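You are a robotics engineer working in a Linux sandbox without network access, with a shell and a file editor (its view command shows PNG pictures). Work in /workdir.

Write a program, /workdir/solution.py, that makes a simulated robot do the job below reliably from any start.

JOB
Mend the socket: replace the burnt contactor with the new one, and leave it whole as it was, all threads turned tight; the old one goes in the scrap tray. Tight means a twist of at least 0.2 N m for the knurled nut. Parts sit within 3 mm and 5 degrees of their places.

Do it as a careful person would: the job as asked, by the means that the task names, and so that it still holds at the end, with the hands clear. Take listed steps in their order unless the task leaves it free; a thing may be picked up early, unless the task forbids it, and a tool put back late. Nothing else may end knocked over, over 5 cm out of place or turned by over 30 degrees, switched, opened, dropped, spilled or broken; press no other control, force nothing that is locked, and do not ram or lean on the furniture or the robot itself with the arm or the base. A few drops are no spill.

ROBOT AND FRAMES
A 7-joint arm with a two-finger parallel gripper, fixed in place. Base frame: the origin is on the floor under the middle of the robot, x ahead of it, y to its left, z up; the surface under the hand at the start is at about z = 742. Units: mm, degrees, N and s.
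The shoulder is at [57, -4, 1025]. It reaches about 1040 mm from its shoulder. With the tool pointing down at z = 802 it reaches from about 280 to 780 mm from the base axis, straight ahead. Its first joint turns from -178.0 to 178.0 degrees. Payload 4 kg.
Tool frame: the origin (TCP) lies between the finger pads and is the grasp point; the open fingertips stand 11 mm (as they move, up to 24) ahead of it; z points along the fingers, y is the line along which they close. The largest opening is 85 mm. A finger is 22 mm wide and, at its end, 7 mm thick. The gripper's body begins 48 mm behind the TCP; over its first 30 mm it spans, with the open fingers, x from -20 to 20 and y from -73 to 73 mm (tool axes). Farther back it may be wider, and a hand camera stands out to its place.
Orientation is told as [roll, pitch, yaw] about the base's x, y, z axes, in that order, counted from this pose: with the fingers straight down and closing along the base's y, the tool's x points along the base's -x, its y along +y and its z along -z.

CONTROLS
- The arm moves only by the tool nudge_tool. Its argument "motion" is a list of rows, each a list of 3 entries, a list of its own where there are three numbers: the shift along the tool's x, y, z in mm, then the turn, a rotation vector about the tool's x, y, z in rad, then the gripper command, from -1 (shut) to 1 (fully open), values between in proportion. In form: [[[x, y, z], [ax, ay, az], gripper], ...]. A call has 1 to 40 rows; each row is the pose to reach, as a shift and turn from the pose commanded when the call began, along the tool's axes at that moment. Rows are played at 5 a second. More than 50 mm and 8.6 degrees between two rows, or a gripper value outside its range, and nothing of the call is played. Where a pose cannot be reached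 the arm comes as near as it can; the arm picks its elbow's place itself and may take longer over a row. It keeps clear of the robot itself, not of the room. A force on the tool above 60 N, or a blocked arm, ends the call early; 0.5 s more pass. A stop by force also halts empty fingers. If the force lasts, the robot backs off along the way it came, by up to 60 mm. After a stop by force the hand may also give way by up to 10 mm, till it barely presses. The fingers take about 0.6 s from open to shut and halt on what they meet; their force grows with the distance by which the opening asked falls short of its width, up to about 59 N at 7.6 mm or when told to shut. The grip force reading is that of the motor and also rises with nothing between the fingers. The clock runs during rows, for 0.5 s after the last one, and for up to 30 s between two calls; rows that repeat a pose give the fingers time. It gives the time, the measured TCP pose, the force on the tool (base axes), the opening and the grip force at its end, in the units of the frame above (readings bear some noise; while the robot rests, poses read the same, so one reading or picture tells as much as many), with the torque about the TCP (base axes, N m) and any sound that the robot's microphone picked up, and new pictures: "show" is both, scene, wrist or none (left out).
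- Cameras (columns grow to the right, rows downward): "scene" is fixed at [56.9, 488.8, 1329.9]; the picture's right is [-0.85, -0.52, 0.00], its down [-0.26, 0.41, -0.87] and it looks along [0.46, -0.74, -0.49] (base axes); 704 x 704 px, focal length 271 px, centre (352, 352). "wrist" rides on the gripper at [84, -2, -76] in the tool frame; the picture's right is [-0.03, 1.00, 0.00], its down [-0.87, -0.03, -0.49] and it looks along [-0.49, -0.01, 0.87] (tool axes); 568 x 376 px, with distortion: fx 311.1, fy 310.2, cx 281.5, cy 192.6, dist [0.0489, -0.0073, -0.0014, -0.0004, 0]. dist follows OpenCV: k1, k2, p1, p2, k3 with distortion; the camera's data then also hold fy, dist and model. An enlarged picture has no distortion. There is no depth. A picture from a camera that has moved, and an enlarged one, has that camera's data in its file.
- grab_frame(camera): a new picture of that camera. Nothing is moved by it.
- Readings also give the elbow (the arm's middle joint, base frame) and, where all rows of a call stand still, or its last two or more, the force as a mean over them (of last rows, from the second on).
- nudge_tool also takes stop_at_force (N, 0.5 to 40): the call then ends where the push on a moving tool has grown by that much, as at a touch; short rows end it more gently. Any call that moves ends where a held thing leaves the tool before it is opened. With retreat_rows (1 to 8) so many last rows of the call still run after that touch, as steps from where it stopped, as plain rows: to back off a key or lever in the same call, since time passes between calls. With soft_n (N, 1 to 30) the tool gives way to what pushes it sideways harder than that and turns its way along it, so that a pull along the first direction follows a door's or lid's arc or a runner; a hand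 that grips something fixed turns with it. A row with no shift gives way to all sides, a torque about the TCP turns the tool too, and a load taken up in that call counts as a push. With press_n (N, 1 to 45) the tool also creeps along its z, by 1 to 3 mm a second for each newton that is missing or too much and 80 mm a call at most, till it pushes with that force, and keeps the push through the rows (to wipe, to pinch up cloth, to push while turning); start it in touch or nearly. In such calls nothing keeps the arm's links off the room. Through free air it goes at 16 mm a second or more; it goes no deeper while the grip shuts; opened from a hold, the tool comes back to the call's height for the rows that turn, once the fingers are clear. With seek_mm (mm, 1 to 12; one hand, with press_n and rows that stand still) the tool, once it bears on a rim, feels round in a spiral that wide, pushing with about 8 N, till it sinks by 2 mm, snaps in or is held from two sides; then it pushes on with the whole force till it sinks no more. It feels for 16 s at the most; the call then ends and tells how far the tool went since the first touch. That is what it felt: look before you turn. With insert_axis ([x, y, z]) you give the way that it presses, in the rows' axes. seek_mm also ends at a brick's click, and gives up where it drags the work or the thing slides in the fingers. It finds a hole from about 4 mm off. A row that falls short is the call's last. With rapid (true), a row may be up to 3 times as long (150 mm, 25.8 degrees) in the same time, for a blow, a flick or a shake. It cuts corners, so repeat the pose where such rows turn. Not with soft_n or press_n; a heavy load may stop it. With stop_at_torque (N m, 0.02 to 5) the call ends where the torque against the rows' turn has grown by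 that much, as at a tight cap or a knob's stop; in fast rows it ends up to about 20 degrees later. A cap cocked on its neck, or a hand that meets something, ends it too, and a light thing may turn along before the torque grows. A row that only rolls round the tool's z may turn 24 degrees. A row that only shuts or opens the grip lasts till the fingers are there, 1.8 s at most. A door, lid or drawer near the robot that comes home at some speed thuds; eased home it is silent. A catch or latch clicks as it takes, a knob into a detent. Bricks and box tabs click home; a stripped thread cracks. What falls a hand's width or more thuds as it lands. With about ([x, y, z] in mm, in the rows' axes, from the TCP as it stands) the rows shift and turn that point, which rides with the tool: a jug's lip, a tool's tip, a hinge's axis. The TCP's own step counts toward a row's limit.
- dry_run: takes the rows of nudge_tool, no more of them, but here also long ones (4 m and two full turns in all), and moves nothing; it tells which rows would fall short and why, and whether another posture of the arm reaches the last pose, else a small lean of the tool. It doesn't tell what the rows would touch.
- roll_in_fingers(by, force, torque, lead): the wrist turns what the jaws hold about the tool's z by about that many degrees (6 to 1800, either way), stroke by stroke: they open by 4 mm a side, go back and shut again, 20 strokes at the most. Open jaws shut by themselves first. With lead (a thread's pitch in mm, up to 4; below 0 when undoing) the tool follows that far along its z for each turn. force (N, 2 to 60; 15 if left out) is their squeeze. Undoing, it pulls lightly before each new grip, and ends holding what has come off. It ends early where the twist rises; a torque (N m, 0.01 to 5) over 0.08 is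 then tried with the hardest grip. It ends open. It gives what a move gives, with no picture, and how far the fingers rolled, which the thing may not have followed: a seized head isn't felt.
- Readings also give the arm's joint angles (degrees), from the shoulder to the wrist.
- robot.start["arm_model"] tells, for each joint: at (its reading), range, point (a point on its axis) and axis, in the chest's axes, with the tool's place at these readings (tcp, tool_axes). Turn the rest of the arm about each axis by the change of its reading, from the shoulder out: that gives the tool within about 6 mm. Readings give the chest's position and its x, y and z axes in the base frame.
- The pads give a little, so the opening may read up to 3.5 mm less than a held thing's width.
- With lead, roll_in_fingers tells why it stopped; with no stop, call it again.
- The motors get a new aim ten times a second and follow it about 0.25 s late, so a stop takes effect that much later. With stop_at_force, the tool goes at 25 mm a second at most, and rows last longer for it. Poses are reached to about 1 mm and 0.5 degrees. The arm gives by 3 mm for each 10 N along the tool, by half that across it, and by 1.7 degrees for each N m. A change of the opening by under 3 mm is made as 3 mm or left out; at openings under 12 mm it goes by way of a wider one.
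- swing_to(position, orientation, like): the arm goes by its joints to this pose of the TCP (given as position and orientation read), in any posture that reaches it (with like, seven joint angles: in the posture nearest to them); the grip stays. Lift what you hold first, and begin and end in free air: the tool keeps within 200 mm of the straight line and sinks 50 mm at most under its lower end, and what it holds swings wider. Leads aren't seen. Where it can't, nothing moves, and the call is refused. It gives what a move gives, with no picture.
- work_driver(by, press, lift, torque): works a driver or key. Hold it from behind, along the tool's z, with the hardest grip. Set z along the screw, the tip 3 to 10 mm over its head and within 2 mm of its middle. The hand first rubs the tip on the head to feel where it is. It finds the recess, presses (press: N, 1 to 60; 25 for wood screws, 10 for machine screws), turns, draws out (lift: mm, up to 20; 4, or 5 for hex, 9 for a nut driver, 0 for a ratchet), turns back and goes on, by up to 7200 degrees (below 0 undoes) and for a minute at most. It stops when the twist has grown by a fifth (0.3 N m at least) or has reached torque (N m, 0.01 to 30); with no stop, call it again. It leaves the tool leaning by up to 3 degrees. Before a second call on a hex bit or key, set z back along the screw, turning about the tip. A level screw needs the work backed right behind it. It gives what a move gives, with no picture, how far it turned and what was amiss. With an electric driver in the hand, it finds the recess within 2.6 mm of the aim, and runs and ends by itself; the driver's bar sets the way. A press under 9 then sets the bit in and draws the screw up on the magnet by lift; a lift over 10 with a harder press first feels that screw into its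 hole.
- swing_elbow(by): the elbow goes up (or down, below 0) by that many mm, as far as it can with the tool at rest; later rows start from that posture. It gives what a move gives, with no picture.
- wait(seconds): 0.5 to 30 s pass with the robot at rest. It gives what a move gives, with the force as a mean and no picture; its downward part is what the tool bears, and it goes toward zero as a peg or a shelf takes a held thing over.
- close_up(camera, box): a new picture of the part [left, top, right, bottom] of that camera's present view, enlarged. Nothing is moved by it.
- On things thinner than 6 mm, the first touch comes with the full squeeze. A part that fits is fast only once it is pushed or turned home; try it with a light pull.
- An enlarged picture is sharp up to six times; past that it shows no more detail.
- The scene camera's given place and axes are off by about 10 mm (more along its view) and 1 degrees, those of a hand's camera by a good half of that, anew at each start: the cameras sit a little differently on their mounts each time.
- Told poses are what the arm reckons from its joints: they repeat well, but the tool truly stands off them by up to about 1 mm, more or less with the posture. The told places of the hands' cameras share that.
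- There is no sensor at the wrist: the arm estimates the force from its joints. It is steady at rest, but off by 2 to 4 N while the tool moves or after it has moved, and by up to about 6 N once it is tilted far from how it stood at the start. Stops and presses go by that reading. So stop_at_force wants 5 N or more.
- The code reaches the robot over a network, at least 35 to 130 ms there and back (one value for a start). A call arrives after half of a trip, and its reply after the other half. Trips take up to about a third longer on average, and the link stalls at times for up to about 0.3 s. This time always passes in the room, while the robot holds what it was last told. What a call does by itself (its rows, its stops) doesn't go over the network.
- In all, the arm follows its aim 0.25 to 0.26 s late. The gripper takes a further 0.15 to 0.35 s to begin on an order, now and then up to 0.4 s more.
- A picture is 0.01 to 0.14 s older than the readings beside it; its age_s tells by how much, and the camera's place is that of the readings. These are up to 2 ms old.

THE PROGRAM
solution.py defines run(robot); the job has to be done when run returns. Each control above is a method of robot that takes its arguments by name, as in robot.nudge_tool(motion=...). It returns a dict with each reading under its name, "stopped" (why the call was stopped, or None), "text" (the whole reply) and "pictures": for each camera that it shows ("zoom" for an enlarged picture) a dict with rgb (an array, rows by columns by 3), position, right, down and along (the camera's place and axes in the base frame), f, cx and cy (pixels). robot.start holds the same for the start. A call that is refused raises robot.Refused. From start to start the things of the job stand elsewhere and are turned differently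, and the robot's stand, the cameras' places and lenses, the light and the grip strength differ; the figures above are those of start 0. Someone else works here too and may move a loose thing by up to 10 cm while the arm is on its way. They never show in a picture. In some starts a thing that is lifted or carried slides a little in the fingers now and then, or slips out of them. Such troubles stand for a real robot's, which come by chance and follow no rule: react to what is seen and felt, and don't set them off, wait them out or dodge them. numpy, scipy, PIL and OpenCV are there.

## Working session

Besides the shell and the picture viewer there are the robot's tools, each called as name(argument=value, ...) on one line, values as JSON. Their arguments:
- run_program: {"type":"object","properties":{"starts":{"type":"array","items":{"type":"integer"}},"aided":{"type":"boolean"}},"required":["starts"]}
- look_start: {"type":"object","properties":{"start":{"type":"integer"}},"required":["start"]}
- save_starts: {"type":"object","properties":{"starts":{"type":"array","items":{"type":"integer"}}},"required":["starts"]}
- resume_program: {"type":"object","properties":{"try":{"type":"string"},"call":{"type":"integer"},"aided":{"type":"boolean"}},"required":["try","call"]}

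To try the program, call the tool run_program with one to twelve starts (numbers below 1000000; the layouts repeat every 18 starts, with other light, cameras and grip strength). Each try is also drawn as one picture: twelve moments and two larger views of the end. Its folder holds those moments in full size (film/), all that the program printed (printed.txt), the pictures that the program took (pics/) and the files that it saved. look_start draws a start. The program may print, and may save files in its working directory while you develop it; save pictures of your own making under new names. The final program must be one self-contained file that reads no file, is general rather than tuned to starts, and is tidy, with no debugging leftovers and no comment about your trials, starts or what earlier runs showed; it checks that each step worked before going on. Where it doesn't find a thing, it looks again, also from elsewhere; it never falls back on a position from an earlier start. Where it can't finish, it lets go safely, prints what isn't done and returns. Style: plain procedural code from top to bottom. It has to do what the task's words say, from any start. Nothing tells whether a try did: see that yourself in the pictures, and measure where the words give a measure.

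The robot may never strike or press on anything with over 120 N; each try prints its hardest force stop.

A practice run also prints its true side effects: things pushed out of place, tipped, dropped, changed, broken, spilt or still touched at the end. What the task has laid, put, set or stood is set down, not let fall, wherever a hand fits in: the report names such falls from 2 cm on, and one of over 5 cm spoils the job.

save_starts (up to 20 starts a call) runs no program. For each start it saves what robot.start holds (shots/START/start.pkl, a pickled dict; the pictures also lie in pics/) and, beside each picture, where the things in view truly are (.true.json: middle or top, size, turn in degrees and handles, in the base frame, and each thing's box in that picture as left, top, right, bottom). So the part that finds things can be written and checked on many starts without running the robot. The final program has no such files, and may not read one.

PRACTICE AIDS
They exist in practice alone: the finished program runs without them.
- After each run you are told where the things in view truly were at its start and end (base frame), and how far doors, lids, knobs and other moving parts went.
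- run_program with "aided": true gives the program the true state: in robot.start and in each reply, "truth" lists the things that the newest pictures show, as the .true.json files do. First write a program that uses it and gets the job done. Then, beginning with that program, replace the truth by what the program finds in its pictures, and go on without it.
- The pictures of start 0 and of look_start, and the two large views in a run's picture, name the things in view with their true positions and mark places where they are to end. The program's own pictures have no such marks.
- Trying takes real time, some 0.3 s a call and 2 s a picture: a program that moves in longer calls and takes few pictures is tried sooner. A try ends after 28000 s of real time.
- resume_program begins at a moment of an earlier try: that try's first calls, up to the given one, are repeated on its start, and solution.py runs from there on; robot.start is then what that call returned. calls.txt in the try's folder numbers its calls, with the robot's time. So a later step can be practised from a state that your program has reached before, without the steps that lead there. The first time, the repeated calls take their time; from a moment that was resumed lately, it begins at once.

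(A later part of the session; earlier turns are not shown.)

run_program(starts=[58,64,65,66,67,68,69,70,71,72,73,74], aided=true)

```text
start 58: the program ran to its end; ended at 1033 s after 596 calls; force stops 0; side effects: none; picture: runs/027_start58/film.png
truly, at the start (base frame, mm): contactor middle [83.0, -430.0, 755.0], turned -90.0 degrees; guide frame middle [275.0, -546.0, 784.0], turned 178.0 degrees; pusher block middle [275.0, -546.0, 791.0], turned 178.0 degrees; finned bridge middle [275.0, -546.0, 811.0], turned 178.0 degrees; knurled nut middle [317.0, -547.0, 824.0], turned -124.0 degrees; knurled nut middle [234.0, -544.0, 825.0], turned 165.0 degrees; scrap top [7.0, -655.0, 748.0], turned 180.0 degrees; scrap tray middle [7.0, -655.0, 759.0], turned 180.0 degrees; leaflet middle [302.0, -827.0, 872.0], turned -178.0 degrees
truly, at the end (base frame, mm): contactor middle [275.0, -546.0, 773.0], turned -2.0 degrees; guide frame middle [276.0, -546.0, 784.0], turned 178.0 degrees; pusher block middle [276.0, -547.0, 791.0], turned 178.0 degrees; finned bridge middle [276.0, -546.0, 811.0], turned 178.0 degrees; knurled nut middle [317.0, -547.0, 823.0], turned 87.0 degrees; knurled nut middle [234.0, -544.0, 823.0], turned 72.0 degrees; burnt contactor middle [7.0, -656.0, 755.0], turned -80.0 degrees; scrap top [7.0, -655.0, 748.0], turned 180.0 degrees; scrap tray middle [7.0, -655.0, 759.0], turned 180.0 degrees; leaflet middle [302.0, -827.0, 872.0], turned -178.0 degrees

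start 64: the program ran to its end; ended at 1150 s after 618 calls; force stops 0; side effects: none; picture: runs/027_start64/film.png
truly, at the start (base frame, mm): contactor middle [465.0, 184.0, 757.0], turned -90.0 degrees; guide frame middle [590.0, 325.0, 791.0], turned -84.0 degrees; pusher block middle [590.0, 325.0, 799.0], turned -84.0 degrees; finned bridge middle [590.0, 325.0, 820.0], turned -84.0 degrees; knurled nut middle [585.0, 369.0, 832.0], turned -84.0 degrees; knurled nut middle [595.0, 282.0, 832.0], turned -84.0 degrees; burnt contactor middle [590.0, 325.0, 779.0], turned -84.0 degrees; scrap top [697.0, 89.0, 754.0], turned -64.0 degrees
truly, at the end (base frame, mm): contactor middle [590.0, 325.0, 779.0], turned -84.0 degrees; guide frame middle [590.0, 325.0, 791.0], turned -83.0 degrees; pusher block middle [590.0, 325.0, 799.0], turned -83.0 degrees; finned bridge middle [590.0, 325.0, 820.0], turned -83.0 degrees; knurled nut middle [585.0, 369.0, 832.0], turned -120.0 degrees; knurled nut middle [595.0, 282.0, 832.0], turned -121.0 degrees; burnt contactor middle [695.0, 90.0, 761.0], turned 26.0 degrees; scrap top [697.0, 89.0, 754.0], turned -64.0 degrees; scrap tray middle [697.0, 89.0, 764.0], turned -64.0 degrees; leaflet middle [869.0, 266.0, 880.0], turned -81.0 degrees

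start 65: the program ran to its end; ended at 1283 s after 707 calls; force stops 0; side effects: none; picture: runs/027_start65/film.png
truly, at the start (base frame, mm): contactor middle [308.0, -361.0, 746.0], turned 167.0 degrees; guide frame middle [393.0, -527.0, 781.0], turned -180.0 degrees; pusher block middle [393.0, -527.0, 789.0], turned -180.0 degrees; finned bridge middle [393.0, -527.0, 810.0], turned -180.0 degrees; knurled nut middle [438.0, -527.0, 824.0], turned 46.0 degrees; knurled nut middle [349.0, -527.0, 823.0], turned -180.0 degrees; burnt contactor middle [393.0, -527.0, 769.0], turned -180.0 degrees; scrap top [152.0, -642.0, 742.0], turned 174.0 degrees; scrap tray middle [152.0, -642.0, 753.0], turned 174.0 degrees
truly, at the end (base frame, mm): contactor middle [394.0, -527.0, 769.0], turned -180.0 degrees; guide frame middle [393.0, -527.0, 781.0], turned -180.0 degrees; pusher block middle [393.0, -528.0, 789.0], turned -180.0 degrees; finned bridge middle [394.0, -527.0, 810.0], turned -180.0 degrees; knurled nut middle [438.0, -527.0, 823.0], turned -6.0 degrees; knurled nut middle [349.0, -527.0, 823.0], turned -72.0 degrees; burnt contactor middle [151.0, -642.0, 750.0], turned -97.0 degrees; scrap top [152.0, -642.0, 742.0], turned 174.0 degrees; scrap tray middle [152.0, -642.0, 753.0], turned 174.0 degrees; leaflet middle [409.0, -815.0, 881.0], turned -176.0 degrees

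start 66: the program ran to its end; ended at 1133 s after 603 calls; force stops 0; side effects: none; picture: runs/027_start66/film.png
truly, at the start (base frame, mm): contactor middle [586.0, 155.0, 751.0], turned 4.0 degrees; guide frame middle [619.0, 341.0, 779.0], turned -94.0 degrees; pusher block middle [619.0, 341.0, 786.0], turned -94.0 degrees; finned bridge middle [619.0, 341.0, 806.0], turned -94.0 degrees; knurled nut middle [623.0, 384.0, 819.0], turned -94.0 degrees; knurled nut middle [616.0, 299.0, 819.0], turned -94.0 degrees; burnt contactor middle [619.0, 341.0, 767.0], turned -94.0 degrees; scrap top [703.0, 107.0, 742.0], turned -81.0 degrees
truly, at the end (base frame, mm): contactor middle [620.0, 342.0, 767.0], turned 86.0 degrees; guide frame middle [620.0, 342.0, 779.0], turned -95.0 degrees; pusher block middle [620.0, 342.0, 786.0], turned -95.0 degrees; finned bridge middle [619.0, 342.0, 806.0], turned -94.0 degrees; knurled nut middle [623.0, 384.0, 819.0], turned 59.0 degrees; knurled nut middle [616.0, 299.0, 819.0], turned 88.0 degrees; burnt contactor middle [704.0, 107.0, 749.0], turned -6.0 degrees; scrap top [703.0, 107.0, 742.0], turned -81.0 degrees; scrap tray middle [703.0, 107.0, 753.0], turned -81.0 degrees; leaflet middle [917.0, 421.0, 881.0], turned -96.0 degrees

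start 67: the program ran to its end; ended at 1009 s after 566 calls; force stops 0; side effects: none; picture: runs/027_start67/film.png
truly, at the start (base frame, mm): contactor middle [96.0, -425.0, 749.0], turned 132.0 degrees; guide frame middle [348.0, -537.0, 783.0], turned -179.0 degrees; pusher block middle [348.0, -537.0, 791.0], turned -179.0 degrees; finned bridge middle [348.0, -537.0, 813.0], turned -179.0 degrees; knurled nut middle [394.0, -536.0, 826.0], turned -97.0 degrees; knurled nut middle [302.0, -538.0, 828.0], turned 3.0 degrees; burnt contactor middle [348.0, -537.0, 770.0], turned -179.0 degrees; scrap top [124.0, -648.0, 742.0], turned -160.0 degrees
truly, at the end (base frame, mm): contactor middle [348.0, -537.0, 770.0], turned -179.0 degrees; guide frame middle [348.0, -536.0, 783.0], turned -179.0 degrees; pusher block middle [347.0, -537.0, 791.0], turned -179.0 degrees; finned bridge middle [348.0, -536.0, 813.0], turned -179.0 degrees; knurled nut middle [394.0, -536.0, 826.0], turned -64.0 degrees; knurled nut middle [302.0, -538.0, 826.0], turned 126.0 degrees; burnt contactor middle [125.0, -649.0, 750.0], turned -69.0 degrees; scrap top [124.0, -648.0, 742.0], turned -160.0 degrees; scrap tray middle [124.0, -648.0, 753.0], turned -160.0 degrees; leaflet middle [428.0, -829.0, 877.0], turned 174.0 degrees

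start 68: the program ran to its end; ended at 1093 s after 582 calls; force stops 0; side effects: none; picture: runs/027_start68/film.png
truly, at the start (base frame, mm): contactor middle [575.0, 176.0, 742.0], turned 104.0 degrees; guide frame middle [636.0, 329.0, 775.0], turned -90.0 degrees; pusher block middle [636.0, 329.0, 782.0], turned -90.0 degrees; finned bridge middle [636.0, 329.0, 804.0], turned -90.0 degrees; knurled nut middle [636.0, 374.0, 818.0], turned 29.0 degrees; knurled nut middle [636.0, 283.0, 818.0], turned 17.0 degrees; burnt contactor middle [636.0, 329.0, 762.0], turned -90.0 degrees; scrap top [740.0, 62.0, 735.0], turned -97.0 degrees
truly, at the end (base frame, mm): contactor middle [636.0, 329.0, 762.0], turned 90.0 degrees; guide frame middle [636.0, 329.0, 775.0], turned -90.0 degrees; pusher block middle [636.0, 329.0, 782.0], turned -90.0 degrees; finned bridge middle [636.0, 329.0, 804.0], turned -90.0 degrees; knurled nut middle [636.0, 374.0, 817.0], turned -111.0 degrees; knurled nut middle [636.0, 283.0, 817.0], turned -104.0 degrees; burnt contactor middle [741.0, 63.0, 742.0], turned -10.0 degrees; scrap top [740.0, 62.0, 735.0], turned -97.0 degrees; scrap tray middle [740.0, 62.0, 746.0], turned -97.0 degrees; leaflet middle [931.0, 245.0, 865.0], turned -96.0 degrees

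start 69: the program ran to its end; ended at 1283 s after 704 calls; force stops 0; side effects: none; picture: runs/027_start69/film.png
truly, at the start (base frame, mm): contactor middle [426.0, -119.0, 743.0], turned 64.0 degrees; guide frame middle [633.0, 138.0, 777.0], turned -96.0 degrees; pusher block middle [633.0, 138.0, 784.0], turned -96.0 degrees; finned bridge middle [633.0, 138.0, 804.0], turned -96.0 degrees; knurled nut middle [638.0, 180.0, 817.0], turned -92.0 degrees; knurled nut middle [629.0, 96.0, 818.0], turned -116.0 degrees; burnt contactor middle [633.0, 138.0, 765.0], turned -96.0 degrees; scrap top [714.0, -114.0, 740.0], turned -94.0 degrees
truly, at the end (base frame, mm): contactor middle [634.0, 138.0, 765.0], turned 84.0 degrees; guide frame middle [633.0, 138.0, 777.0], turned -96.0 degrees; pusher block middle [633.0, 138.0, 784.0], turned -97.0 degrees; finned bridge middle [633.0, 138.0, 804.0], turned -97.0 degrees; knurled nut middle [638.0, 180.0, 816.0], turned 168.0 degrees; knurled nut middle [629.0, 96.0, 816.0], turned -123.0 degrees; burnt contactor middle [715.0, -114.0, 747.0], turned 5.0 degrees; scrap top [714.0, -114.0, 740.0], turned -94.0 degrees; scrap tray middle [714.0, -114.0, 750.0], turned -94.0 degrees; leaflet middle [927.0, 88.0, 862.0], turned -86.0 degrees

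start 70: the program ran to its end; ended at 1076 s after 594 calls; force stops 0; side effects: none; picture: runs/027_start70/film.png
truly, at the start (base frame, mm): contactor middle [493.0, 220.0, 745.0], turned -37.0 degrees; guide frame middle [617.0, 271.0, 778.0], turned -94.0 degrees; pusher block middle [617.0, 271.0, 786.0], turned -94.0 degrees; finned bridge middle [617.0, 271.0, 806.0], turned -94.0 degrees; knurled nut middle [620.0, 312.0, 819.0], turned -176.0 degrees; knurled nut middle [614.0, 229.0, 819.0], turned -138.0 degrees; burnt contactor middle [617.0, 271.0, 767.0], turned -94.0 degrees; scrap top [702.0, 39.0, 742.0], turned -107.0 degrees
truly, at the end (base frame, mm): contactor middle [617.0, 271.0, 767.0], turned -94.0 degrees; guide frame middle [617.0, 271.0, 778.0], turned -94.0 degrees; pusher block middle [617.0, 271.0, 786.0], turned -94.0 degrees; finned bridge middle [617.0, 270.0, 806.0], turned -94.0 degrees; knurled nut middle [620.0, 312.0, 818.0], turned 3.0 degrees; knurled nut middle [614.0, 229.0, 818.0], turned -172.0 degrees; burnt contactor middle [702.0, 40.0, 749.0], turned -17.0 degrees; scrap top [702.0, 39.0, 742.0], turned -107.0 degrees; scrap tray middle [702.0, 39.0, 753.0], turned -107.0 degrees; leaflet middle [910.0, 330.0, 863.0], turned -107.0 degrees

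start 71: the program ran to its end; ended at 1093 s after 620 calls; force stops 0; side effects: none; picture: runs/027_start71/film.png
truly, at the start (base frame, mm): contactor middle [637.0, 115.0, 760.0], turned -109.0 degrees; guide frame middle [661.0, 310.0, 786.0], turned -90.0 degrees; pusher block middle [661.0, 310.0, 793.0], turned -90.0 degrees; finned bridge middle [661.0, 310.0, 813.0], turned -90.0 degrees; knurled nut middle [661.0, 351.0, 825.0], turned -90.0 degrees; knurled nut middle [662.0, 270.0, 825.0], turned -128.0 degrees; burnt contactor middle [661.0, 310.0, 775.0], turned -90.0 degrees; scrap top [765.0, 48.0, 752.0], turned -78.0 degrees
truly, at the end (base frame, mm): contactor middle [661.0, 310.0, 775.0], turned -90.0 degrees; guide frame middle [662.0, 310.0, 787.0], turned -90.0 degrees; pusher block middle [662.0, 311.0, 794.0], turned -90.0 degrees; finned bridge middle [661.0, 310.0, 813.0], turned -90.0 degrees; knurled nut middle [661.0, 351.0, 825.0], turned 83.0 degrees; knurled nut middle [662.0, 270.0, 825.0], turned 117.0 degrees; burnt contactor middle [765.0, 48.0, 758.0], turned 19.0 degrees; scrap top [765.0, 48.0, 752.0], turned -78.0 degrees; scrap tray middle [765.0, 48.0, 763.0], turned -78.0 degrees; leaflet middle [911.0, 411.0, 883.0], turned -103.0 degrees

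start 72: the program ran to its end; ended at 1132 s after 626 calls; force stops 0; side effects: none; picture: runs/027_start72/film.png
truly, at the start (base frame, mm): contactor middle [503.0, -26.0, 755.0], turned 178.0 degrees; guide frame middle [603.0, 170.0, 786.0], turned -95.0 degrees; finned bridge middle [603.0, 170.0, 816.0], turned -95.0 degrees; knurled nut middle [607.0, 216.0, 829.0], turned -95.0 degrees; knurled nut middle [599.0, 125.0, 830.0], turned 46.0 degrees; scrap top [663.0, -83.0, 746.0], turned -86.0 degrees; scrap tray middle [663.0, -83.0, 756.0], turned -86.0 degrees
truly, at the end (base frame, mm): contactor middle [604.0, 170.0, 773.0], turned -95.0 degrees; guide frame middle [603.0, 170.0, 786.0], turned -95.0 degrees; pusher block middle [603.0, 170.0, 794.0], turned -96.0 degrees; finned bridge middle [603.0, 170.0, 815.0], turned -95.0 degrees; knurled nut middle [607.0, 216.0, 829.0], turned 93.0 degrees; knurled nut middle [599.0, 125.0, 829.0], turned -1.0 degrees; burnt contactor middle [665.0, -83.0, 753.0], turned 7.0 degrees; scrap top [663.0, -83.0, 746.0], turned -86.0 degrees; scrap tray middle [663.0, -83.0, 756.0], turned -86.0 degrees; leaflet middle [885.0, 84.0, 882.0], turned -94.0 degrees

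start 73: the program ran to its end; ended at 986 s after 550 calls; force stops 0; side effects: none; picture: runs/027_start73/film.png
truly, at the start (base frame, mm): contactor middle [598.0, 74.0, 761.0], turned 31.0 degrees; guide frame middle [685.0, 294.0, 788.0], turned -95.0 degrees; pusher block middle [685.0, 294.0, 795.0], turned -95.0 degrees; finned bridge middle [685.0, 294.0, 816.0], turned -95.0 degrees; knurled nut middle [689.0, 336.0, 828.0], turned -95.0 degrees; knurled nut middle [681.0, 251.0, 830.0], turned 67.0 degrees; burnt contactor middle [685.0, 294.0, 776.0], turned -95.0 degrees; scrap top [768.0, 46.0, 751.0], turned -100.0 degrees
truly, at the end (base frame, mm): contactor middle [685.0, 294.0, 776.0], turned 85.0 degrees; guide frame middle [685.0, 294.0, 788.0], turned -95.0 degrees; pusher block middle [685.0, 293.0, 796.0], turned -95.0 degrees; finned bridge middle [684.0, 294.0, 816.0], turned -95.0 degrees; knurled nut middle [689.0, 336.0, 828.0], turned 22.0 degrees; knurled nut middle [681.0, 251.0, 828.0], turned -43.0 degrees; burnt contactor middle [769.0, 45.0, 758.0], turned -11.0 degrees; scrap top [768.0, 46.0, 751.0], turned -100.0 degrees; scrap tray middle [768.0, 46.0, 762.0], turned -100.0 degrees; leaflet middle [969.0, 195.0, 886.0], turned -91.0 degrees

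start 74: the program ran to its end; ended at 1062 s after 577 calls; force stops 0; side effects: none; picture: runs/027_start74/film.png
truly, at the start (base frame, mm): contactor middle [546.0, 34.0, 754.0], turned -38.0 degrees; guide frame middle [572.0, 313.0, 783.0], turned -83.0 degrees; pusher block middle [572.0, 313.0, 791.0], turned -83.0 degrees; finned bridge middle [572.0, 313.0, 812.0], turned -83.0 degrees; knurled nut middle [567.0, 357.0, 825.0], turned -83.0 degrees; knurled nut middle [577.0, 269.0, 826.0], turned 81.0 degrees; burnt contactor middle [572.0, 313.0, 771.0], turned -83.0 degrees; scrap top [688.0, 89.0, 744.0], turned -75.0 degrees; scrap tray middle [688.0, 89.0, 754.0], turned -75.0 degrees
truly, at the end (base frame, mm): contactor middle [572.0, 313.0, 771.0], turned -83.0 degrees; guide frame middle [573.0, 314.0, 783.0], turned -83.0 degrees; pusher block middle [572.0, 314.0, 791.0], turned -84.0 degrees; finned bridge middle [572.0, 312.0, 812.0], turned -83.0 degrees; knurled nut middle [567.0, 357.0, 825.0], turned -80.0 degrees; knurled nut middle [577.0, 269.0, 825.0], turned -123.0 degrees; burnt contactor middle [688.0, 90.0, 751.0], turned 23.0 degrees; scrap top [688.0, 89.0, 744.0], turned -75.0 degrees; scrap tray middle [688.0, 89.0, 754.0], turned -75.0 degrees; leaflet middle [895.0, 301.0, 863.0], turned -88.0 degrees
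```

```bash
cd /workdir && cat dev/build.sh && dev/build.sh final && wc -l solution.py && dev/S 27 2>&1 | head -100; dev/N 27 2>&1 | head -80
```

```text
#!/bin/bash
cd /workdir/dev
python3 - "$@" <<'PY'
import sys
files = ['a_head.py','b_vision.py','c_motion.py','d_find.py','e_job.py'] + ([] if 'final' in sys.argv else ['z_dev.py']) + [a for a in sys.argv[1:] if a.endswith('.py')]
open('../solution.py','w').write('\n\n\n'.join(open(f).read().strip('\n') for f in files) + '\n')
PY
python3 -c "import ast;ast.parse(open('/workdir/solution.py').read())" && wc -l /workdir/solution.py
1711 /workdir/solution.py
1711 solution.py
58 : S2 8°q1 8°q1 497:feel-guide OK
64 : S1 0°q.99 645:feel-finned OK
65 : S1 0°q.98 537:feel-pusher | 630:SLIP-right S3 180°q.85 | 676:SLIP-right S2 89°q.90 730:!take none S2 88°q.83 | 793:SLIP-right S3 180°q.85 90°q.87 OK
66 : S1 0°q.81 582:feel-guide 648:feel-finned OK
67 : S3 5°q.95 5°q.97 OK
68 : S3 6°q.98 6°q.98 6°q.98 OK
69 : S2 0°q1 472:!take 474:!see_part none S2 0°q.92 552:feel-guide | 598:SLIP-finned S2 86°q.11 93°q.26 S3 91°q.48 93°q.41 1°q.91 782:feel-finned OK
70 : S3 0°q.99 OK
71 : S2 0°q.83 500:!take 502:!see_part 113°q.12 S2 0°q.99 OK
72 : S1 0°q.84 561:feel-pusher OK
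73 : S2 0°q.83 514:feel-guide 549:feel-pusher OK
74 : S2 0°q.85 OK
58 s0.971 seat 810.1 [(801.0, 0), (810.0, 0), (810.0, 0)]
    l g5.2@0.6 g5.0@0.6 g1.8@3.9 T0.60@6.18 T0.60@6.19 g-0.2@6.2
    r g4.8@0.6 g4.8@0.6 g1.6@3.9 T0.60@6.03 T0.60@6.06 g-1.1@6.1
64 s1.017 seat 818.3 [(809.0, 0), (819.0, 0), (819.0, 0)]
    l g6.1@0.6 g5.9@0.6 g1.8@4.8 T0.60@6.53 T0.60@6.53 g-0.2@6.5
    r g4.9@0.6 g5.8@0.6 g1.1@4.8 T0.60@6.55 T0.60@6.55 g-0.5@6.6
65 s1.042 seat 808.5 [(798.0, 0), (809.0, 0), (809.0, 0)]
    l g5.8@0.6 g5.8@0.6 g1.8@4.7 T0.60@5.89 T0.60@5.89 g1.0@5.9
    r g5.4@0.6 g5.2@0.6 g1.1@4.7 T0.60@5.86 T0.60@5.91 g-0.2@5.9
66 s1.003 seat 805.6 [(795.0, 0), (805.0, 0), (805.0, 0)]
    l g6.6@0.6 g6.9@0.6 g1.4@5.6 T0.60@6.80 T0.60@6.86 g0.8@6.9
    r g6.3@0.6 g6.3@0.6 g1.4@5.6 T0.60@6.73 T0.60@6.75 g0.1@6.8
67 s1.079 seat 811.6 [(801.0, 0), (812.0, 0), (812.0, 0)]
    l g4.5@0.6 g4.7@0.6 g1.5@3.9 T0.60@5.48 T0.60@5.49 g-0.2@5.5
    r g4.3@0.6 g4.4@0.6 g1.2@3.9 T0.60@5.42 T0.60@5.43 g-0.2@5.4
68 s1.061 seat 802.6 [(792.0, 0), (803.0, 0), (803.0, 0)]
    l g5.2@0.6 g5.5@0.6 g1.1@4.7 T0.60@6.00 T0.60@6.27 g-0.5@6.3
    r g5.6@0.6 g5.6@0.6 g1.5@4.8 T0.60@5.97 T0.22@6.30 g0.3@6.3
69 s0.976 seat 802.4 [(793.0, 0), (803.0, 0), (803.0, 0)]
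    l g5.9@0.6 g5.7@0.6 g1.6@4.8 T0.60@6.85 T0.60@6.87 g-0.7@6.9
    r g5.7@0.6 g5.7@0.6 g2.0@4.8 T0.60@6.82 T0.60@6.83 g0.1@6.8
70 s0.976 seat 804.0 [(795.0, 0), (805.0, 0), (804.0, 0)]
    l g6.7@0.6 g6.7@0.6 g1.9@5.6 T0.24@6.23 T0.25@6.90 g0.5@6.9
    r g6.9@0.6 g6.9@0.6 g2.0@5.6 T0.60@7.50 T0.60@7.54 g0.2@7.5
71 s0.943 seat 811.3 [(802.0, 0), (812.0, 0), (812.0, 0)]
    l g4.7@0.6 g4.7@0.6 g1.6@3.9 T0.60@5.93 T0.60@5.96 g-0.5@6.0
    r g4.8@0.6 g4.7@0.6 g1.7@3.9 T0.44@5.91 T0.60@5.95 g-0.7@5.9
72 s1.066 seat 814.5 [(804.0, 0), (814.0, 0), (814.0, 0)]
    l g5.7@0.6 g5.6@0.6 g1.4@4.7 T0.60@6.79 T0.36@7.12 g-0.2@7.1
    r g5.7@0.6 g5.7@0.6 g1.2@4.8 T0.60@6.72 T0.18@7.05 T0.27@7.38 g-0.1@7.4
73 s0.992 seat 815.2 [(805.0, 0), (815.0, 0), (815.0, 0)]
    l g4.6@0.6 g4.7@0.6 g1.6@3.9 T0.32@5.22 T0.60@5.26 g-0.0@5.3
    r g4.6@0.6 g4.3@0.6 g1.3@3.9 T0.60@5.18 T0.60@5.24 g-0.1@5.2
74 s1.038 seat 810.3 [(800.0, 0), (811.0, 0), (811.0, 0)]
    l g5.5@0.6 g5.6@0.6 g1.6@4.7 T0.60@6.40 T0.60@6.40 g-0.3@6.4
    r g5.5@0.6 g5.9@0.6 g1.7@4.8 T0.60@6.34 T0.60@6.35 g-0.2@6.4
```

```bash
cd /workdir && sed -n 1,520p solution.py
```

```text
"""Mend the test socket: swap the burnt contactor for the new one.

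The socket is a stack on a fixed load board: contactor (on two dowels), guide frame (on two
studs), pusher block (in the frame's window), finned bridge (on the studs), two knurled nuts.

Lengths are in mm and angles in degrees. A pose is a pair (point, rotation matrix). A part's own
frame has its origin in the middle of its foot, x along its length and z up. The board's frame
has its origin under the contactor, x along the studs and y away from the robot. Sizes are
nominal; the scale of the socket at hand is measured and multiplies them.
"""
from itertools import combinations, product

import cv2
import numpy as np
from scipy.optimize import least_squares
from scipy.spatial import ConvexHull
from scipy.spatial.transform import Rotation

# The robot
BENCH_ABOUT = 742.0                       # rough height of the bench, for the first look only
TOOL_DOWN = np.diag([-1.0, 1.0, -1.0])    # the tool's axes at orientation [0, 0, 0]
SHOULDER = np.array([60.0, 0.0, 1025.0])
UPPER_ARM, FOREARM, HAND_LENGTH = 421.0, 314.0, 309.5
ARM_LENGTH = 733.0                        # shoulder to wrist, all but stretched
WRIST_RANGE = (15.0, 345.0)               # the tool's yaw, counted from the arm's bearing
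STROKE = (30.0, 330.0)                    # the part of that range used to turn a nut
UP = np.array([0.0, 0.0, 1.0])

# The socket
BOARD_HEIGHT = 22.0
STUD_X = 43.0
FIN_TOP = 58.0
NUT_TOP = 73.0
PITCH = 1.0
THREAD_LENGTH = 7.0
TIGHT = 0.2                               # N m; the least twist that each nut has to bear
FULL_TWIST = 0.6                          # N m; where turning stops, well over TIGHT and the noise
GOLD_PADS = np.array([[x, -42.0, 0.0] for x in np.linspace(-50, 50, 14)])

# What stands on the board's frame: the span in x, the span in y, and the top
BOARD_BLOCKS = [((-103, 103), (-77, 77), 0),                                # board
                ((-126, 126), (-60, 60), -13),                              # brackets
                ((-77, 77), (56, 68), 10),                                  # connectors
                ((-86, -78), (-49, -9), 10), ((78, 86), (-49, -9), 10),     # capacitors
                ((-46, -40), (-3, 3), 58), ((40, 46), (-3, 3), 58),         # studs
                ((-21, -17), (-19, -15), 9.5), ((17, 21), (15, 19), 9.5)]   # dowels

# The scrap tray
TRAY_HEIGHT = 29.0
TRAY_FLOOR = 4.0
TRAY_WALL = 4.0

# size; height of the foot over the board when seated; depth of the fit; the turn after which
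# the part looks the same again
SHAPES = {
    "contactor": dict(size=(50, 46, 14), seat=0, depth=9, repeat=180),
    "frame": dict(size=(110, 50, 10), seat=14, depth=42, repeat=180),
    "pusher": dict(size=(42, 42, 19), seat=17, depth=7, repeat=90),
    "bridge": dict(size=(110, 44, 22), seat=36, depth=20, repeat=180),
    "nut": dict(size=(26.5, 26.5, 27), seat=46, depth=4, repeat=15),
}
NUT_HEAD = 14.5                           # height over a nut's foot at which the fingertips take it

# How far a fit may move a part: three shifts and three turns, along and about the base's axes
FREE = [5, 5, 5, 5, 5, 5]
RESTING = [5, 5, 0.05, 0.03, 0.03, 5]
NUDGED = [0.2, 0.2, 0.05, 0.03, 0.03, 0.03]

# Where a part is tried, one after another, when it catches on its way into its seat
FEELING = [(0, 0), (0, 0), (1.2, 0), (-1.2, 0), (0, 1.2), (0, -1.2)]

arm = {}      # commanded pose and opening, last readings, the hand camera's mount and its error
world = {}    # the board's pose, the socket's scale, the bench's height, the tray, the parts


class GiveUp(Exception):
    """The job cannot go on; the message tells what was seen."""


# ---------------------------------------------------------------- geometry

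def turn(axis, degrees):
    return Rotation.from_euler(axis, degrees, degrees=True).as_matrix()


def turn_by(vector):
    return Rotation.from_rotvec(vector, degrees=True).as_matrix()


def turn_onto(first, second):
    """The least turn that takes one unit vector to another."""
    axis = np.cross(first, second)
    sine = np.linalg.norm(axis)
    return turn_by(axis / (sine + 1e-12) * np.degrees(np.arctan2(sine, first @ second)))


def wrap(angle, period=360.0):
    return (angle + period / 2) % period - period / 2


def heading(vector):
    return float(np.degrees(np.arctan2(vector[1], vector[0])))


def lean(rotation):
    return float(np.degrees(np.arccos(np.clip(rotation[2, 2], -1, 1))))


def chain(outer, inner):
    return outer[0] + outer[1] @ inner[0], outer[1] @ inner[1]


def inverse(pose):
    return -pose[1].T @ pose[0], pose[1].T


def raised(pose, by):
    return pose[0] + by * UP, pose[1]


def backed(pose, by):
    return pose[0] - by * pose[1][:, 2], pose[1]


def at_height(point, height):
    return np.array([point[0], point[1], height])


def flat_distance(first, second):
    return np.linalg.norm((first - second)[..., :2], axis=-1)


def placed(pose, nominal_points):
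    """Where points of a part or of the board lie when it has this pose."""
    return pose[0] + world["scale"] * np.asarray(nominal_points, float) @ pose[1].T


def lattice(xs, ys, zs):
    return np.stack(np.meshgrid(xs, ys, zs), -1).reshape(-1, 3).astype(float)


def steps(half, step):
    count = int(half / step)
    return np.arange(-count, count + 1) * step


def patch(half, step):
    return lattice(steps(half, step), steps(half, step), [0])


# ---------------------------------------------------------------- models of the parts and the hand

def line(start, end, spacing):
    """Rows of point and direction along a straight edge."""
    start, end = np.array(start, float), np.array(end, float)
    length = np.linalg.norm(end - start)
    count = max(2, int(length / spacing))
    points = start + np.outer((np.arange(count) + 0.5) / count, end - start)
    return np.hstack([points, np.tile((end - start) / length, (count, 1))])


def rectangle(half_x, half_y, z, spacing):
    x, y = half_x - 0.7, half_y - 0.7
    return np.vstack([line((-x, side * half_y, z), (x, side * half_y, z), spacing) for side in (-1, 1)]
                     + [line((side * half_x, -y, z), (side * half_x, y, z), spacing) for side in (-1, 1)])


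def circle(x, y, z, radius, count):
    angles = np.arange(count) * 2 * np.pi / count
    cos, sin, zero = np.cos(angles), np.sin(angles), np.zeros(count)
    return np.column_stack([x + radius * cos, y + radius * sin, z + zero, -sin, cos, zero])


def posts(feet, top, spacing):
    return np.vstack([line(foot[:3], at_height(foot, top), spacing) for foot in feet])


def block(half_x, half_y, *heights):
    return lattice([-half_x, half_x], [-half_y, half_y], heights)


def block_edges(half_x, half_y, foot, top, spacing):
    return np.vstack([rectangle(half_x, half_y, top, spacing), rectangle(half_x, half_y, foot, 1.5 * spacing),
                      posts(block(half_x, half_y, foot), top, 1.5 * spacing)])


def hole_pair(x, y, top, radius):
    return np.vstack([circle(side * x, side * y, z, radius, 20) for side in (-1, 1) for z in (0, top)])


def drum(radius, *heights):
    return np.vstack([circle(0, 0, z, radius, 36)[:, :3] for z in heights])


# Corners of the convex solids that make up each part
SOLIDS = {
    "contactor": [block(25, 23, 0, 14)],
    "frame": [block(55, 25, 0, 10)],
    "pusher": [block(21, 21, 8, 18), block(15.4, 15.4, 0, 8)],
    "bridge": [block(54.8, 21.85, 0, 10), block(16.3, 19.5, 10, 22)],
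    "nut": [np.vstack([drum(13, 15, 26), drum(11.3, 14, 27)]), drum(7.5, 0, 14)],
}
PLANES = {shape: [np.unique(ConvexHull(solid).equations.round(4), axis=0) for solid in solids]
          for shape, solids in SOLIDS.items()}

# Edges that show wherever they face the camera
CREASES = {
    "contactor": np.vstack([block_edges(25, 23, 0, 14, 2), hole_pair(19, 17, 14, 2.55)]),
    "frame": np.vstack([block_edges(55, 25, 0, 10, 3), hole_pair(STUD_X, 0, 10, 3.55),
                        rectangle(16.5, 16.5, 10, 3), rectangle(16.5, 16.5, 0, 3)]),
    "pusher": np.zeros((0, 6)),
    "bridge": np.vstack([block_edges(54.8, 21.85, 0, 10, 3), hole_pair(STUD_X, 0, 10, 3.55)]
                        + [line((x + side, -18, 22), (x + side, 18, 22), 7)
                           for x in steps(15, 5) for side in (-1.3, 1.3)]),
    "nut": np.vstack([circle(0, 0, z, radius, 36) for z, radius in ((27, 3), (27, 11.3), (14, 11.3), (0, 3), (0, 7.5))]
                     + [posts(drum(13, 15), 26, 5)]),
}

# Edges that show only as a part of the outline
OUTLINES = {
    "pusher": np.vstack([block_edges(21, 21, 8, 18, 1.3), block_edges(15.4, 15.4, 0, 8, 1.3)]),
    "nut": np.vstack([circle(0, 0, 15, 13, 36), circle(0, 0, 26, 13, 36), posts(drum(7.5, 0), 14, 1.5)]),
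}

# Where a part's colour is read: at four points, and on a contactor at four more among its pins
COLOUR_SPOTS = {
    "contactor": np.vstack([block(22, 9, 13), block(3, 3, 14)]),
    "frame": block(29, 12, 7),
    "pusher": block(13, 13, 14),
    "bridge": block(28, 12, 7),
    "nut": block(4.5, 4.5, 23),
}

# Ways to grip a part, the one that suits the socket first: the tool's axes in the part's frame,
# the width held, and places for the fingertips on the plane midway between the gripped faces
GRIPS = {
    "contactor": [(TOOL_DOWN, 46, lattice(steps(24, 4), [0], np.arange(3, 14, 2))),
                  (turn("z", 90) @ TOOL_DOWN, 50, lattice([0], steps(20, 4), np.arange(3, 14, 2)))],
    "frame": [(TOOL_DOWN, 50, lattice(steps(52, 4), [0], np.arange(1.5, 10, 2)))],
    "pusher": [(TOOL_DOWN, 42, lattice(steps(20, 4), [0], np.arange(9, 19, 2)))],
    "bridge": [(TOOL_DOWN, 44, lattice(steps(52, 4), [0], np.arange(1.5, 10, 2)))],
    "nut": [(TOOL_DOWN, 26.5, lattice(steps(8, 4), [0], np.arange(NUT_HEAD, 27, 2)))],
}
for plate, way_round in product(("frame", "bridge"), (90, -90)):
    GRIPS[plate].append((turn("x", way_round), 10, lattice([30, 34, 38], steps(20, 4), [5])))

# The ways in which a part can be set down, best first: how many more times it then has to be
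# turned, and its direction that points down. Left aslant on an edge, a plate tips onto its foot.
STANDS = {shape: [(turns, np.array(down) / np.linalg.norm(down)) for turns, down in
                  [(0, (0, 0, -1)), (0.5, (0, 1, -1)), (0.5, (0, -1, -1))]
                  + [(0.7, (4, 0, -1)), (0.7, (-4, 0, -1))] * (shape in ("frame", "bridge"))
                  + [(1, (1, 0, 0)), (1, (-1, 0, 0)), (1, (0, 1, 0)), (1, (0, -1, 0)), (2, (0, 0, 1))]]
          for shape in SHAPES}


def corners(shape):
    return np.vstack(SOLIDS[shape])


def middle_of(shape, pose):
    return placed(pose, SHAPES[shape]["size"][2] / 2 * UP)


def turned_in_place(shape, pose, own_turn):
    """A part's pose after a turn about the middle of its main body."""
    pivot, rotation = SOLIDS[shape][0].mean(0), pose[1] @ own_turn
    return placed(pose, pivot) - placed((0, rotation), pivot), rotation


def stood_on(shape, points, rotation):
    """The pose of a part so turned that has its middle over a point and its lowest corner level with it."""
    lowest = placed((0, rotation), corners(shape))[:, 2].min()
    return points - at_height(middle_of(shape, (0, rotation)), lowest), rotation


def tip_reach(opening):
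    """How far the fingertips stand ahead of the TCP."""
    return float(np.interp(opening, [0, 28, 40, 50, 65, 85], [24, 23.9, 22.9, 21.2, 17.9, 11.2]))


def finger_blocks(opening):
    """Corners of convex blocks that hold the fingers and their links, in the tool's frame."""
    inner, tip = opening / 2, tip_reach(opening)
    finger = np.vstack([lattice([-11, 11], [inner, inner + 7], [tip]),
                        lattice([-11, 11], [inner, inner + 14], [tip - 8, tip - 38])])
    links = np.vstack([lattice([-14, 14], [inner + 2, inner + 20], [tip - 34]),
                       lattice([-20, 20], [inner + 2, inner + 34], [tip - 48]),
                       lattice([-20, 20], [8, inner + 38], [-60])])
    return [solid * [1, side, 1] for solid in (finger, links) for side in (1, -1)]


def filled(solid, count):
    """Points spread through a convex solid, along the lines between its corners."""
    pairs = np.array(list(combinations(solid[::len(solid) // 16 + 1], 2)))
    return np.vstack([solid, *np.linspace(pairs[:, 0], pairs[:, 1], count + 2)[1:-1]])


def hand_points(opening):
    """Points all over the fingers, the camera and the wrist, in the tool's frame."""
    points = [lattice(np.linspace(56, 104, 9), steps(45, 5), [-64]), drum(42, -80, -110, -150)]
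    for behind in (0, 4, 8, 14, 20, 27, 34, 38, 42, 46, 50, 60, 70, 80):
        half = np.interp(behind, [27, 34, 48], [11, 14, 20])
        ys = opening / 2 + np.linspace(0, np.interp(behind, [0, 8, 27, 34, 48, 80], [7, 14, 14, 20, 34, 38]), 3)
        points.append(lattice(np.linspace(-half, half, 7), [*ys, *-ys], [tip_reach(opening) - behind]))
    return np.vstack(points)


# ---------------------------------------------------------------- pictures

def read_pose(reply):
    return np.array(reply["position"], float), turn("xyz", reply["orientation"]) @ TOOL_DOWN


def told_camera(picture):
    axes = np.column_stack([picture["right"], picture["down"], picture["along"]])
    return np.array(picture["position"], float), Rotation.from_matrix(axes).as_matrix()


def corrected(camera, error):
    return chain(camera, (error[:3], turn_by(error[3:6])))


def project(view, points):
    local = (points - view["camera"][0]) @ view["camera"][1]
    return local[..., :2] / np.maximum(local[..., 2:], 1.0) * view["f"] + view["centre"]


def on_level(view, pixels, height):
    """The points at this height that show at these pixels."""
    flat = (np.atleast_2d(pixels) - view["centre"]) / view["f"]
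    rays = np.column_stack([flat, np.ones(len(flat))]) @ view["camera"][1].T
    return view["camera"][0] + rays * (height - view["camera"][0][2]) / np.minimum(rays[:, 2:], -0.05)


def sample(image, pixels):
    """Values of an image at an array of pixels; zero outside it."""
    grid = pixels.astype(np.float32).reshape(-1, pixels.shape[-2], 2)
    values = cv2.remap(image, grid, None, cv2.INTER_LINEAR)
    return values.reshape(pixels.shape[:-1] + image.shape[2:])


def silhouette(view, points):
    mask = np.zeros(view["image"].shape[:2], np.uint8)
    hull = cv2.convexHull(np.clip(project(view, points), -2e4, 2e4).round().astype(np.int32))
    return cv2.fillConvexPoly(mask, hull, 1) > 0


def make_view(picture, reply):
    """A picture with its corrected camera, the tool's pose, and the pixels free of fingers."""
    told = told_camera(picture)
    view = dict(image=cv2.GaussianBlur(picture["rgb"].astype(np.float32), (0, 0), 0.7),
                told=told, camera=corrected(told, arm["camera error"]), tool=read_pose(reply),
                f=picture["f"], centre=np.array([picture["cx"], picture["cy"]]))
    clear = np.zeros(view["image"].shape[:2], np.float32)
    clear[1:-1, 1:-1] = 1
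    for solid in finger_blocks(reply["opening"]):
        clear[silhouette(view, view["tool"][0] + solid @ view["tool"][1].T)] = 0
    view["clear"] = cv2.erode(clear, np.ones((7, 7), np.uint8))
    return view


def pixels_per_mm(view, point):
    return view["f"] / max((point - view["camera"][0]) @ view["camera"][1][:, 2], 30.0)


def largest_patch(mask, closing):
    """Pixels of the largest connected patch of a mask."""
    mask = cv2.morphologyEx(mask.astype(np.uint8), cv2.MORPH_OPEN, np.ones((3, 3), np.uint8))
    mask = cv2.morphologyEx(mask, cv2.MORPH_CLOSE, np.ones((closing, closing), np.uint8))
    count, labels, stats, _ = cv2.connectedComponentsWithStats(mask)
    if count < 2:
        return np.zeros((0, 2))
    return np.argwhere(labels == 1 + np.argmax(stats[1:, cv2.CC_STAT_AREA]))[:, ::-1].astype(float)


def find_discs(view, around, span, radius, sign, likeness=0.75):
    """Level discs near a point, lighter (sign 1) or darker (-1) than their ground; best first."""
    cell = radius / 6
    offsets = steps(span + 2.2 * radius, cell)
    points = around + lattice(offsets, offsets, [0]).reshape(len(offsets), len(offsets), 3)
    pixels = project(view, points)
    disc = (np.hypot(*np.mgrid[-13:14, -13:14]) < 6).astype(np.float32)
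    match = sign * cv2.matchTemplate(sample(view["image"], pixels)[..., 0],
                                     cv2.GaussianBlur(disc, (0, 0), 1.2), cv2.TM_CCOEFF_NORMED)
    seen = cv2.erode(sample(view["clear"], pixels), np.ones((17, 17), np.uint8))[13:-13, 13:-13]
    peaks = (match == cv2.dilate(match, np.ones((13, 13), np.uint8))) & (match > likeness) & (seen > 0.9)
    found = []
    for row, column in np.argwhere(peaks[1:-1, 1:-1]) + 1:
        shift = [peak_offset(*match[row, column - 1:column + 2]),
                 peak_offset(*match[row - 1:row + 2, column]), 0]
        found.append((match[row, column], points[row + 13, column + 13] + cell * np.array(shift)))
    return [point for _, point in sorted(found, key=lambda item: -item[0])]


def peak_offset(before, peak, after):
    return np.clip(0.5 * (before - after) / np.minimum(before - 2 * peak + after, -1e-6), -1, 1)


# ---------------------------------------------------------------- fitting a model to pictures

def hidden(shape, points, eye, also_behind):
    """Which of these points have the part between them and an eye, or else right behind them."""
    result = np.zeros(len(points), bool)
    for planes in PLANES[shape]:
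        slope = (eye - points) @ planes[:, :3].T + 1e-9
        share = -(points @ planes[:, :3].T + planes[:, 3] + 0.03) / slope
        enter, leave = np.where(slope < 0, share, -np.inf).max(1), np.where(slope > 0, share, np.inf).min(1)
        result |= (enter < leave) & ((leave > 0) | also_behind)
    return result


def visible_edges(view, shape, pose):
    eye = pose[1].T @ (view["camera"][0] - pose[0]) / world["scale"]
    return np.vstack([table[shape][~hidden(shape, table[shape][:, :3], eye, table is OUTLINES)]
                      for table in (CREASES, OUTLINES) if shape in table])


def colour_fits(view, part, points, rotation):
    """For each of several places: has the picture this part's colours there?"""
    pixels = project(view, points[:, None] + placed((0, rotation), COLOUR_SPOTS[part["shape"]]))
    seen = sample(view["clear"], pixels)[..., None] + 1e-6
    colours = sample(view["image"], pixels) * seen
    red, green, blue = (colours[:, :4].sum(1) / seen[:, :4].sum(1) + 1).T
    if part["shape"] == "bridge":
        return (blue > 1.35 * red) & (blue > 1.1 * green)
    if part["shape"] == "contactor":
        scorched = colours[:, 4:, 0].sum(1) / seen[:, 4:, 0].sum(1) < 0.65 * red
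        sight = view["camera"][0] - points
        top_shows = sight @ rotation[:, 2] > 0.55 * np.linalg.norm(sight, axis=1)
        return (red > 1.05 * green) & (green > 1.45 * blue) & (~top_shows | (scorched == part["burnt"]))
    grey = (red > 0.8 * green) & (red < 1.35 * green) & (red > 0.85 * blue) & (red < 1.7 * blue)
    return grey & (green < 110 if part["shape"] == "pusher" else green > 50)


def edge_field(view, blur):
    """How clearly and which way the picture's edges run, as vectors at twice their angle."""
    sigma = max(0.5, blur)
    smooth = cv2.GaussianBlur(np.log(view["image"] + 25), (0, 0), sigma)
    across, down = (cv2.Sobel(smooth, cv2.CV_32F, *way, scale=sigma / 8) for way in ((1, 0), (0, 1)))
    weight = view["clear"] / ((across ** 2 + down ** 2).sum(2) + 0.04 ** 2)
    return np.dstack([(down ** 2 - across ** 2).sum(2), -2 * (across * down).sum(2)]) * weight[..., None]


def edge_scores(view, field, shape, points, rotation):
    """For each of several places: how well do the part's edges run along the picture's?"""
    edges = visible_edges(view, shape, (points.mean(0), rotation))
    spots = points[:, None] + placed((0, rotation), edges[:, :3])
    pixels = project(view, spots)
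    x, y = np.moveaxis(project(view, spots + edges[:, 3:] @ rotation.T) - pixels, 2, 0)
    seen = sample(field, pixels)
    return ((seen[..., 0] * (x * x - y * y) + seen[..., 1] * 2 * x * y) / (x * x + y * y + 1e-9)).mean(1)


def guess_poses(views, part, trials, spacing, count):
    """Of many trials, each some places with one rotation, the few unlike poses that match best."""
    shape, scored, best = part["shape"], [], []
    fields = [edge_field(view, 0.5 * spacing * pixels_per_mm(view, trials[0][0].mean(0))) for view in views]
    for points, rotation in trials:
        points = points[np.mean([colour_fits(view, part, points, rotation) for view in views], axis=0) > 0.5]
        if len(points):
            scores = sum(edge_scores(view, field, shape, points, rotation) for view, field in zip(views, fields))
            scored += [(scores[i], points[i], rotation) for i in np.argsort(-scores)[:30]]
    for _, point, rotation in sorted(scored, key=lambda item: -item[0]):
        marks = placed((point, rotation), corners(shape))
        if all(np.linalg.norm(marks[:, None] - placed(pose, corners(shape)), axis=2).min(1).max() > 2 * spacing
               for pose in best):
            best.append((point, rotation))
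            if len(best) == count:
                break
    return best


def match_edges(view, shape, pose, span):
    """Model points, their normals in the picture, the nearby picture edges, and which are real."""
    edges = visible_edges(view, shape, pose)
    edges = edges[sample(view["clear"], project(view, placed(pose, edges[:, :3]))) > 0.9]
    if not len(edges):
        return edges[:, :3], np.zeros((0, 2)), np.zeros((0, 2)), np.zeros(0, bool)
    spots = placed(pose, edges[:, :3])
    pixels = project(view, spots)
    along = project(view, spots + 0.1 * edges[:, 3:] @ pose[1].T) - pixels
    along /= np.linalg.norm(along, axis=1, keepdims=True) + 1e-9
    normals = along[:, ::-1] * [1, -1]
    reach = max(2.5, span * pixels_per_mm(view, spots.mean(0)))
    offsets = steps(reach + 1.5, 0.5)
    across = pixels[:, None] + offsets[:, None] * normals[:, None]
    profile = 25 + np.mean([sample(view["image"], across + shift * along[:, None]) for shift in range(-2, 3)], axis=0)
    profile /= profile.mean((1, 2), keepdims=True)
    slope = np.linalg.norm(profile[:, 4:] - profile[:, :-4], axis=2)
    inner, offsets = slope[:, 1:-1], offsets[3:-3]
    peaks = (inner >= slope[:, :-2]) & (inner >= slope[:, 2:]) & (sample(view["clear"], across)[:, 3:-3] > 0.5)
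    merit = peaks * inner / (inner + 0.25) * np.exp(-(offsets / reach) ** 2)
    rows, best = np.arange(len(edges)), merit.argmax(1)
    shift = offsets[best] + 0.5 * peak_offset(*(slope[rows, best + i] for i in range(3)))
    return edges[:, :3], normals, pixels + shift[:, None] * normals, peaks[rows, best] & (inner[rows, best] > 0.06)


def fit_pose(views, shape, guess, slack):
    """Pull a pose onto the pictures' edges. Gives it, and the share of the edges that agree."""
    def pose_at(change):
        return guess[0] + change[:3], turn_by(change[3:]) @ guess[1]

    def misses(change):
        pose = pose_at(change)
        return np.concatenate([((project(view, placed(pose, points)) - found) * normals).sum(1)
                               for view, (points, normals, found, _) in zip(views, matches)])

    change, prior = np.zeros(6), np.diag(1 / np.array(slack, float) ** 2)
    zoom = pixels_per_mm(views[-1], guess[0])
    for span in (2.0, 1.4, 1.0, 0.7, 0.5):
        matches = [match_edges(view, shape, pose_at(change), span) for view in views]
        real = np.concatenate([match[3] for match in matches])
        if real.sum() < 20:
            return guess, 0.0
        for _ in range(3):
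            miss = misses(change)
            slopes = np.column_stack([(misses(change + nudge) - miss) / 0.01 for nudge in 0.01 * np.eye(6)])
            weighted = slopes.T * real * 0.5 / (1 + (miss / max(0.6, 0.3 * span * zoom)) ** 2)
            change = change - np.linalg.solve(weighted @ slopes + prior, weighted @ miss + prior @ change)
    agree = real & (np.abs(misses(change)) < max(0.9, 0.35 * zoom))
```

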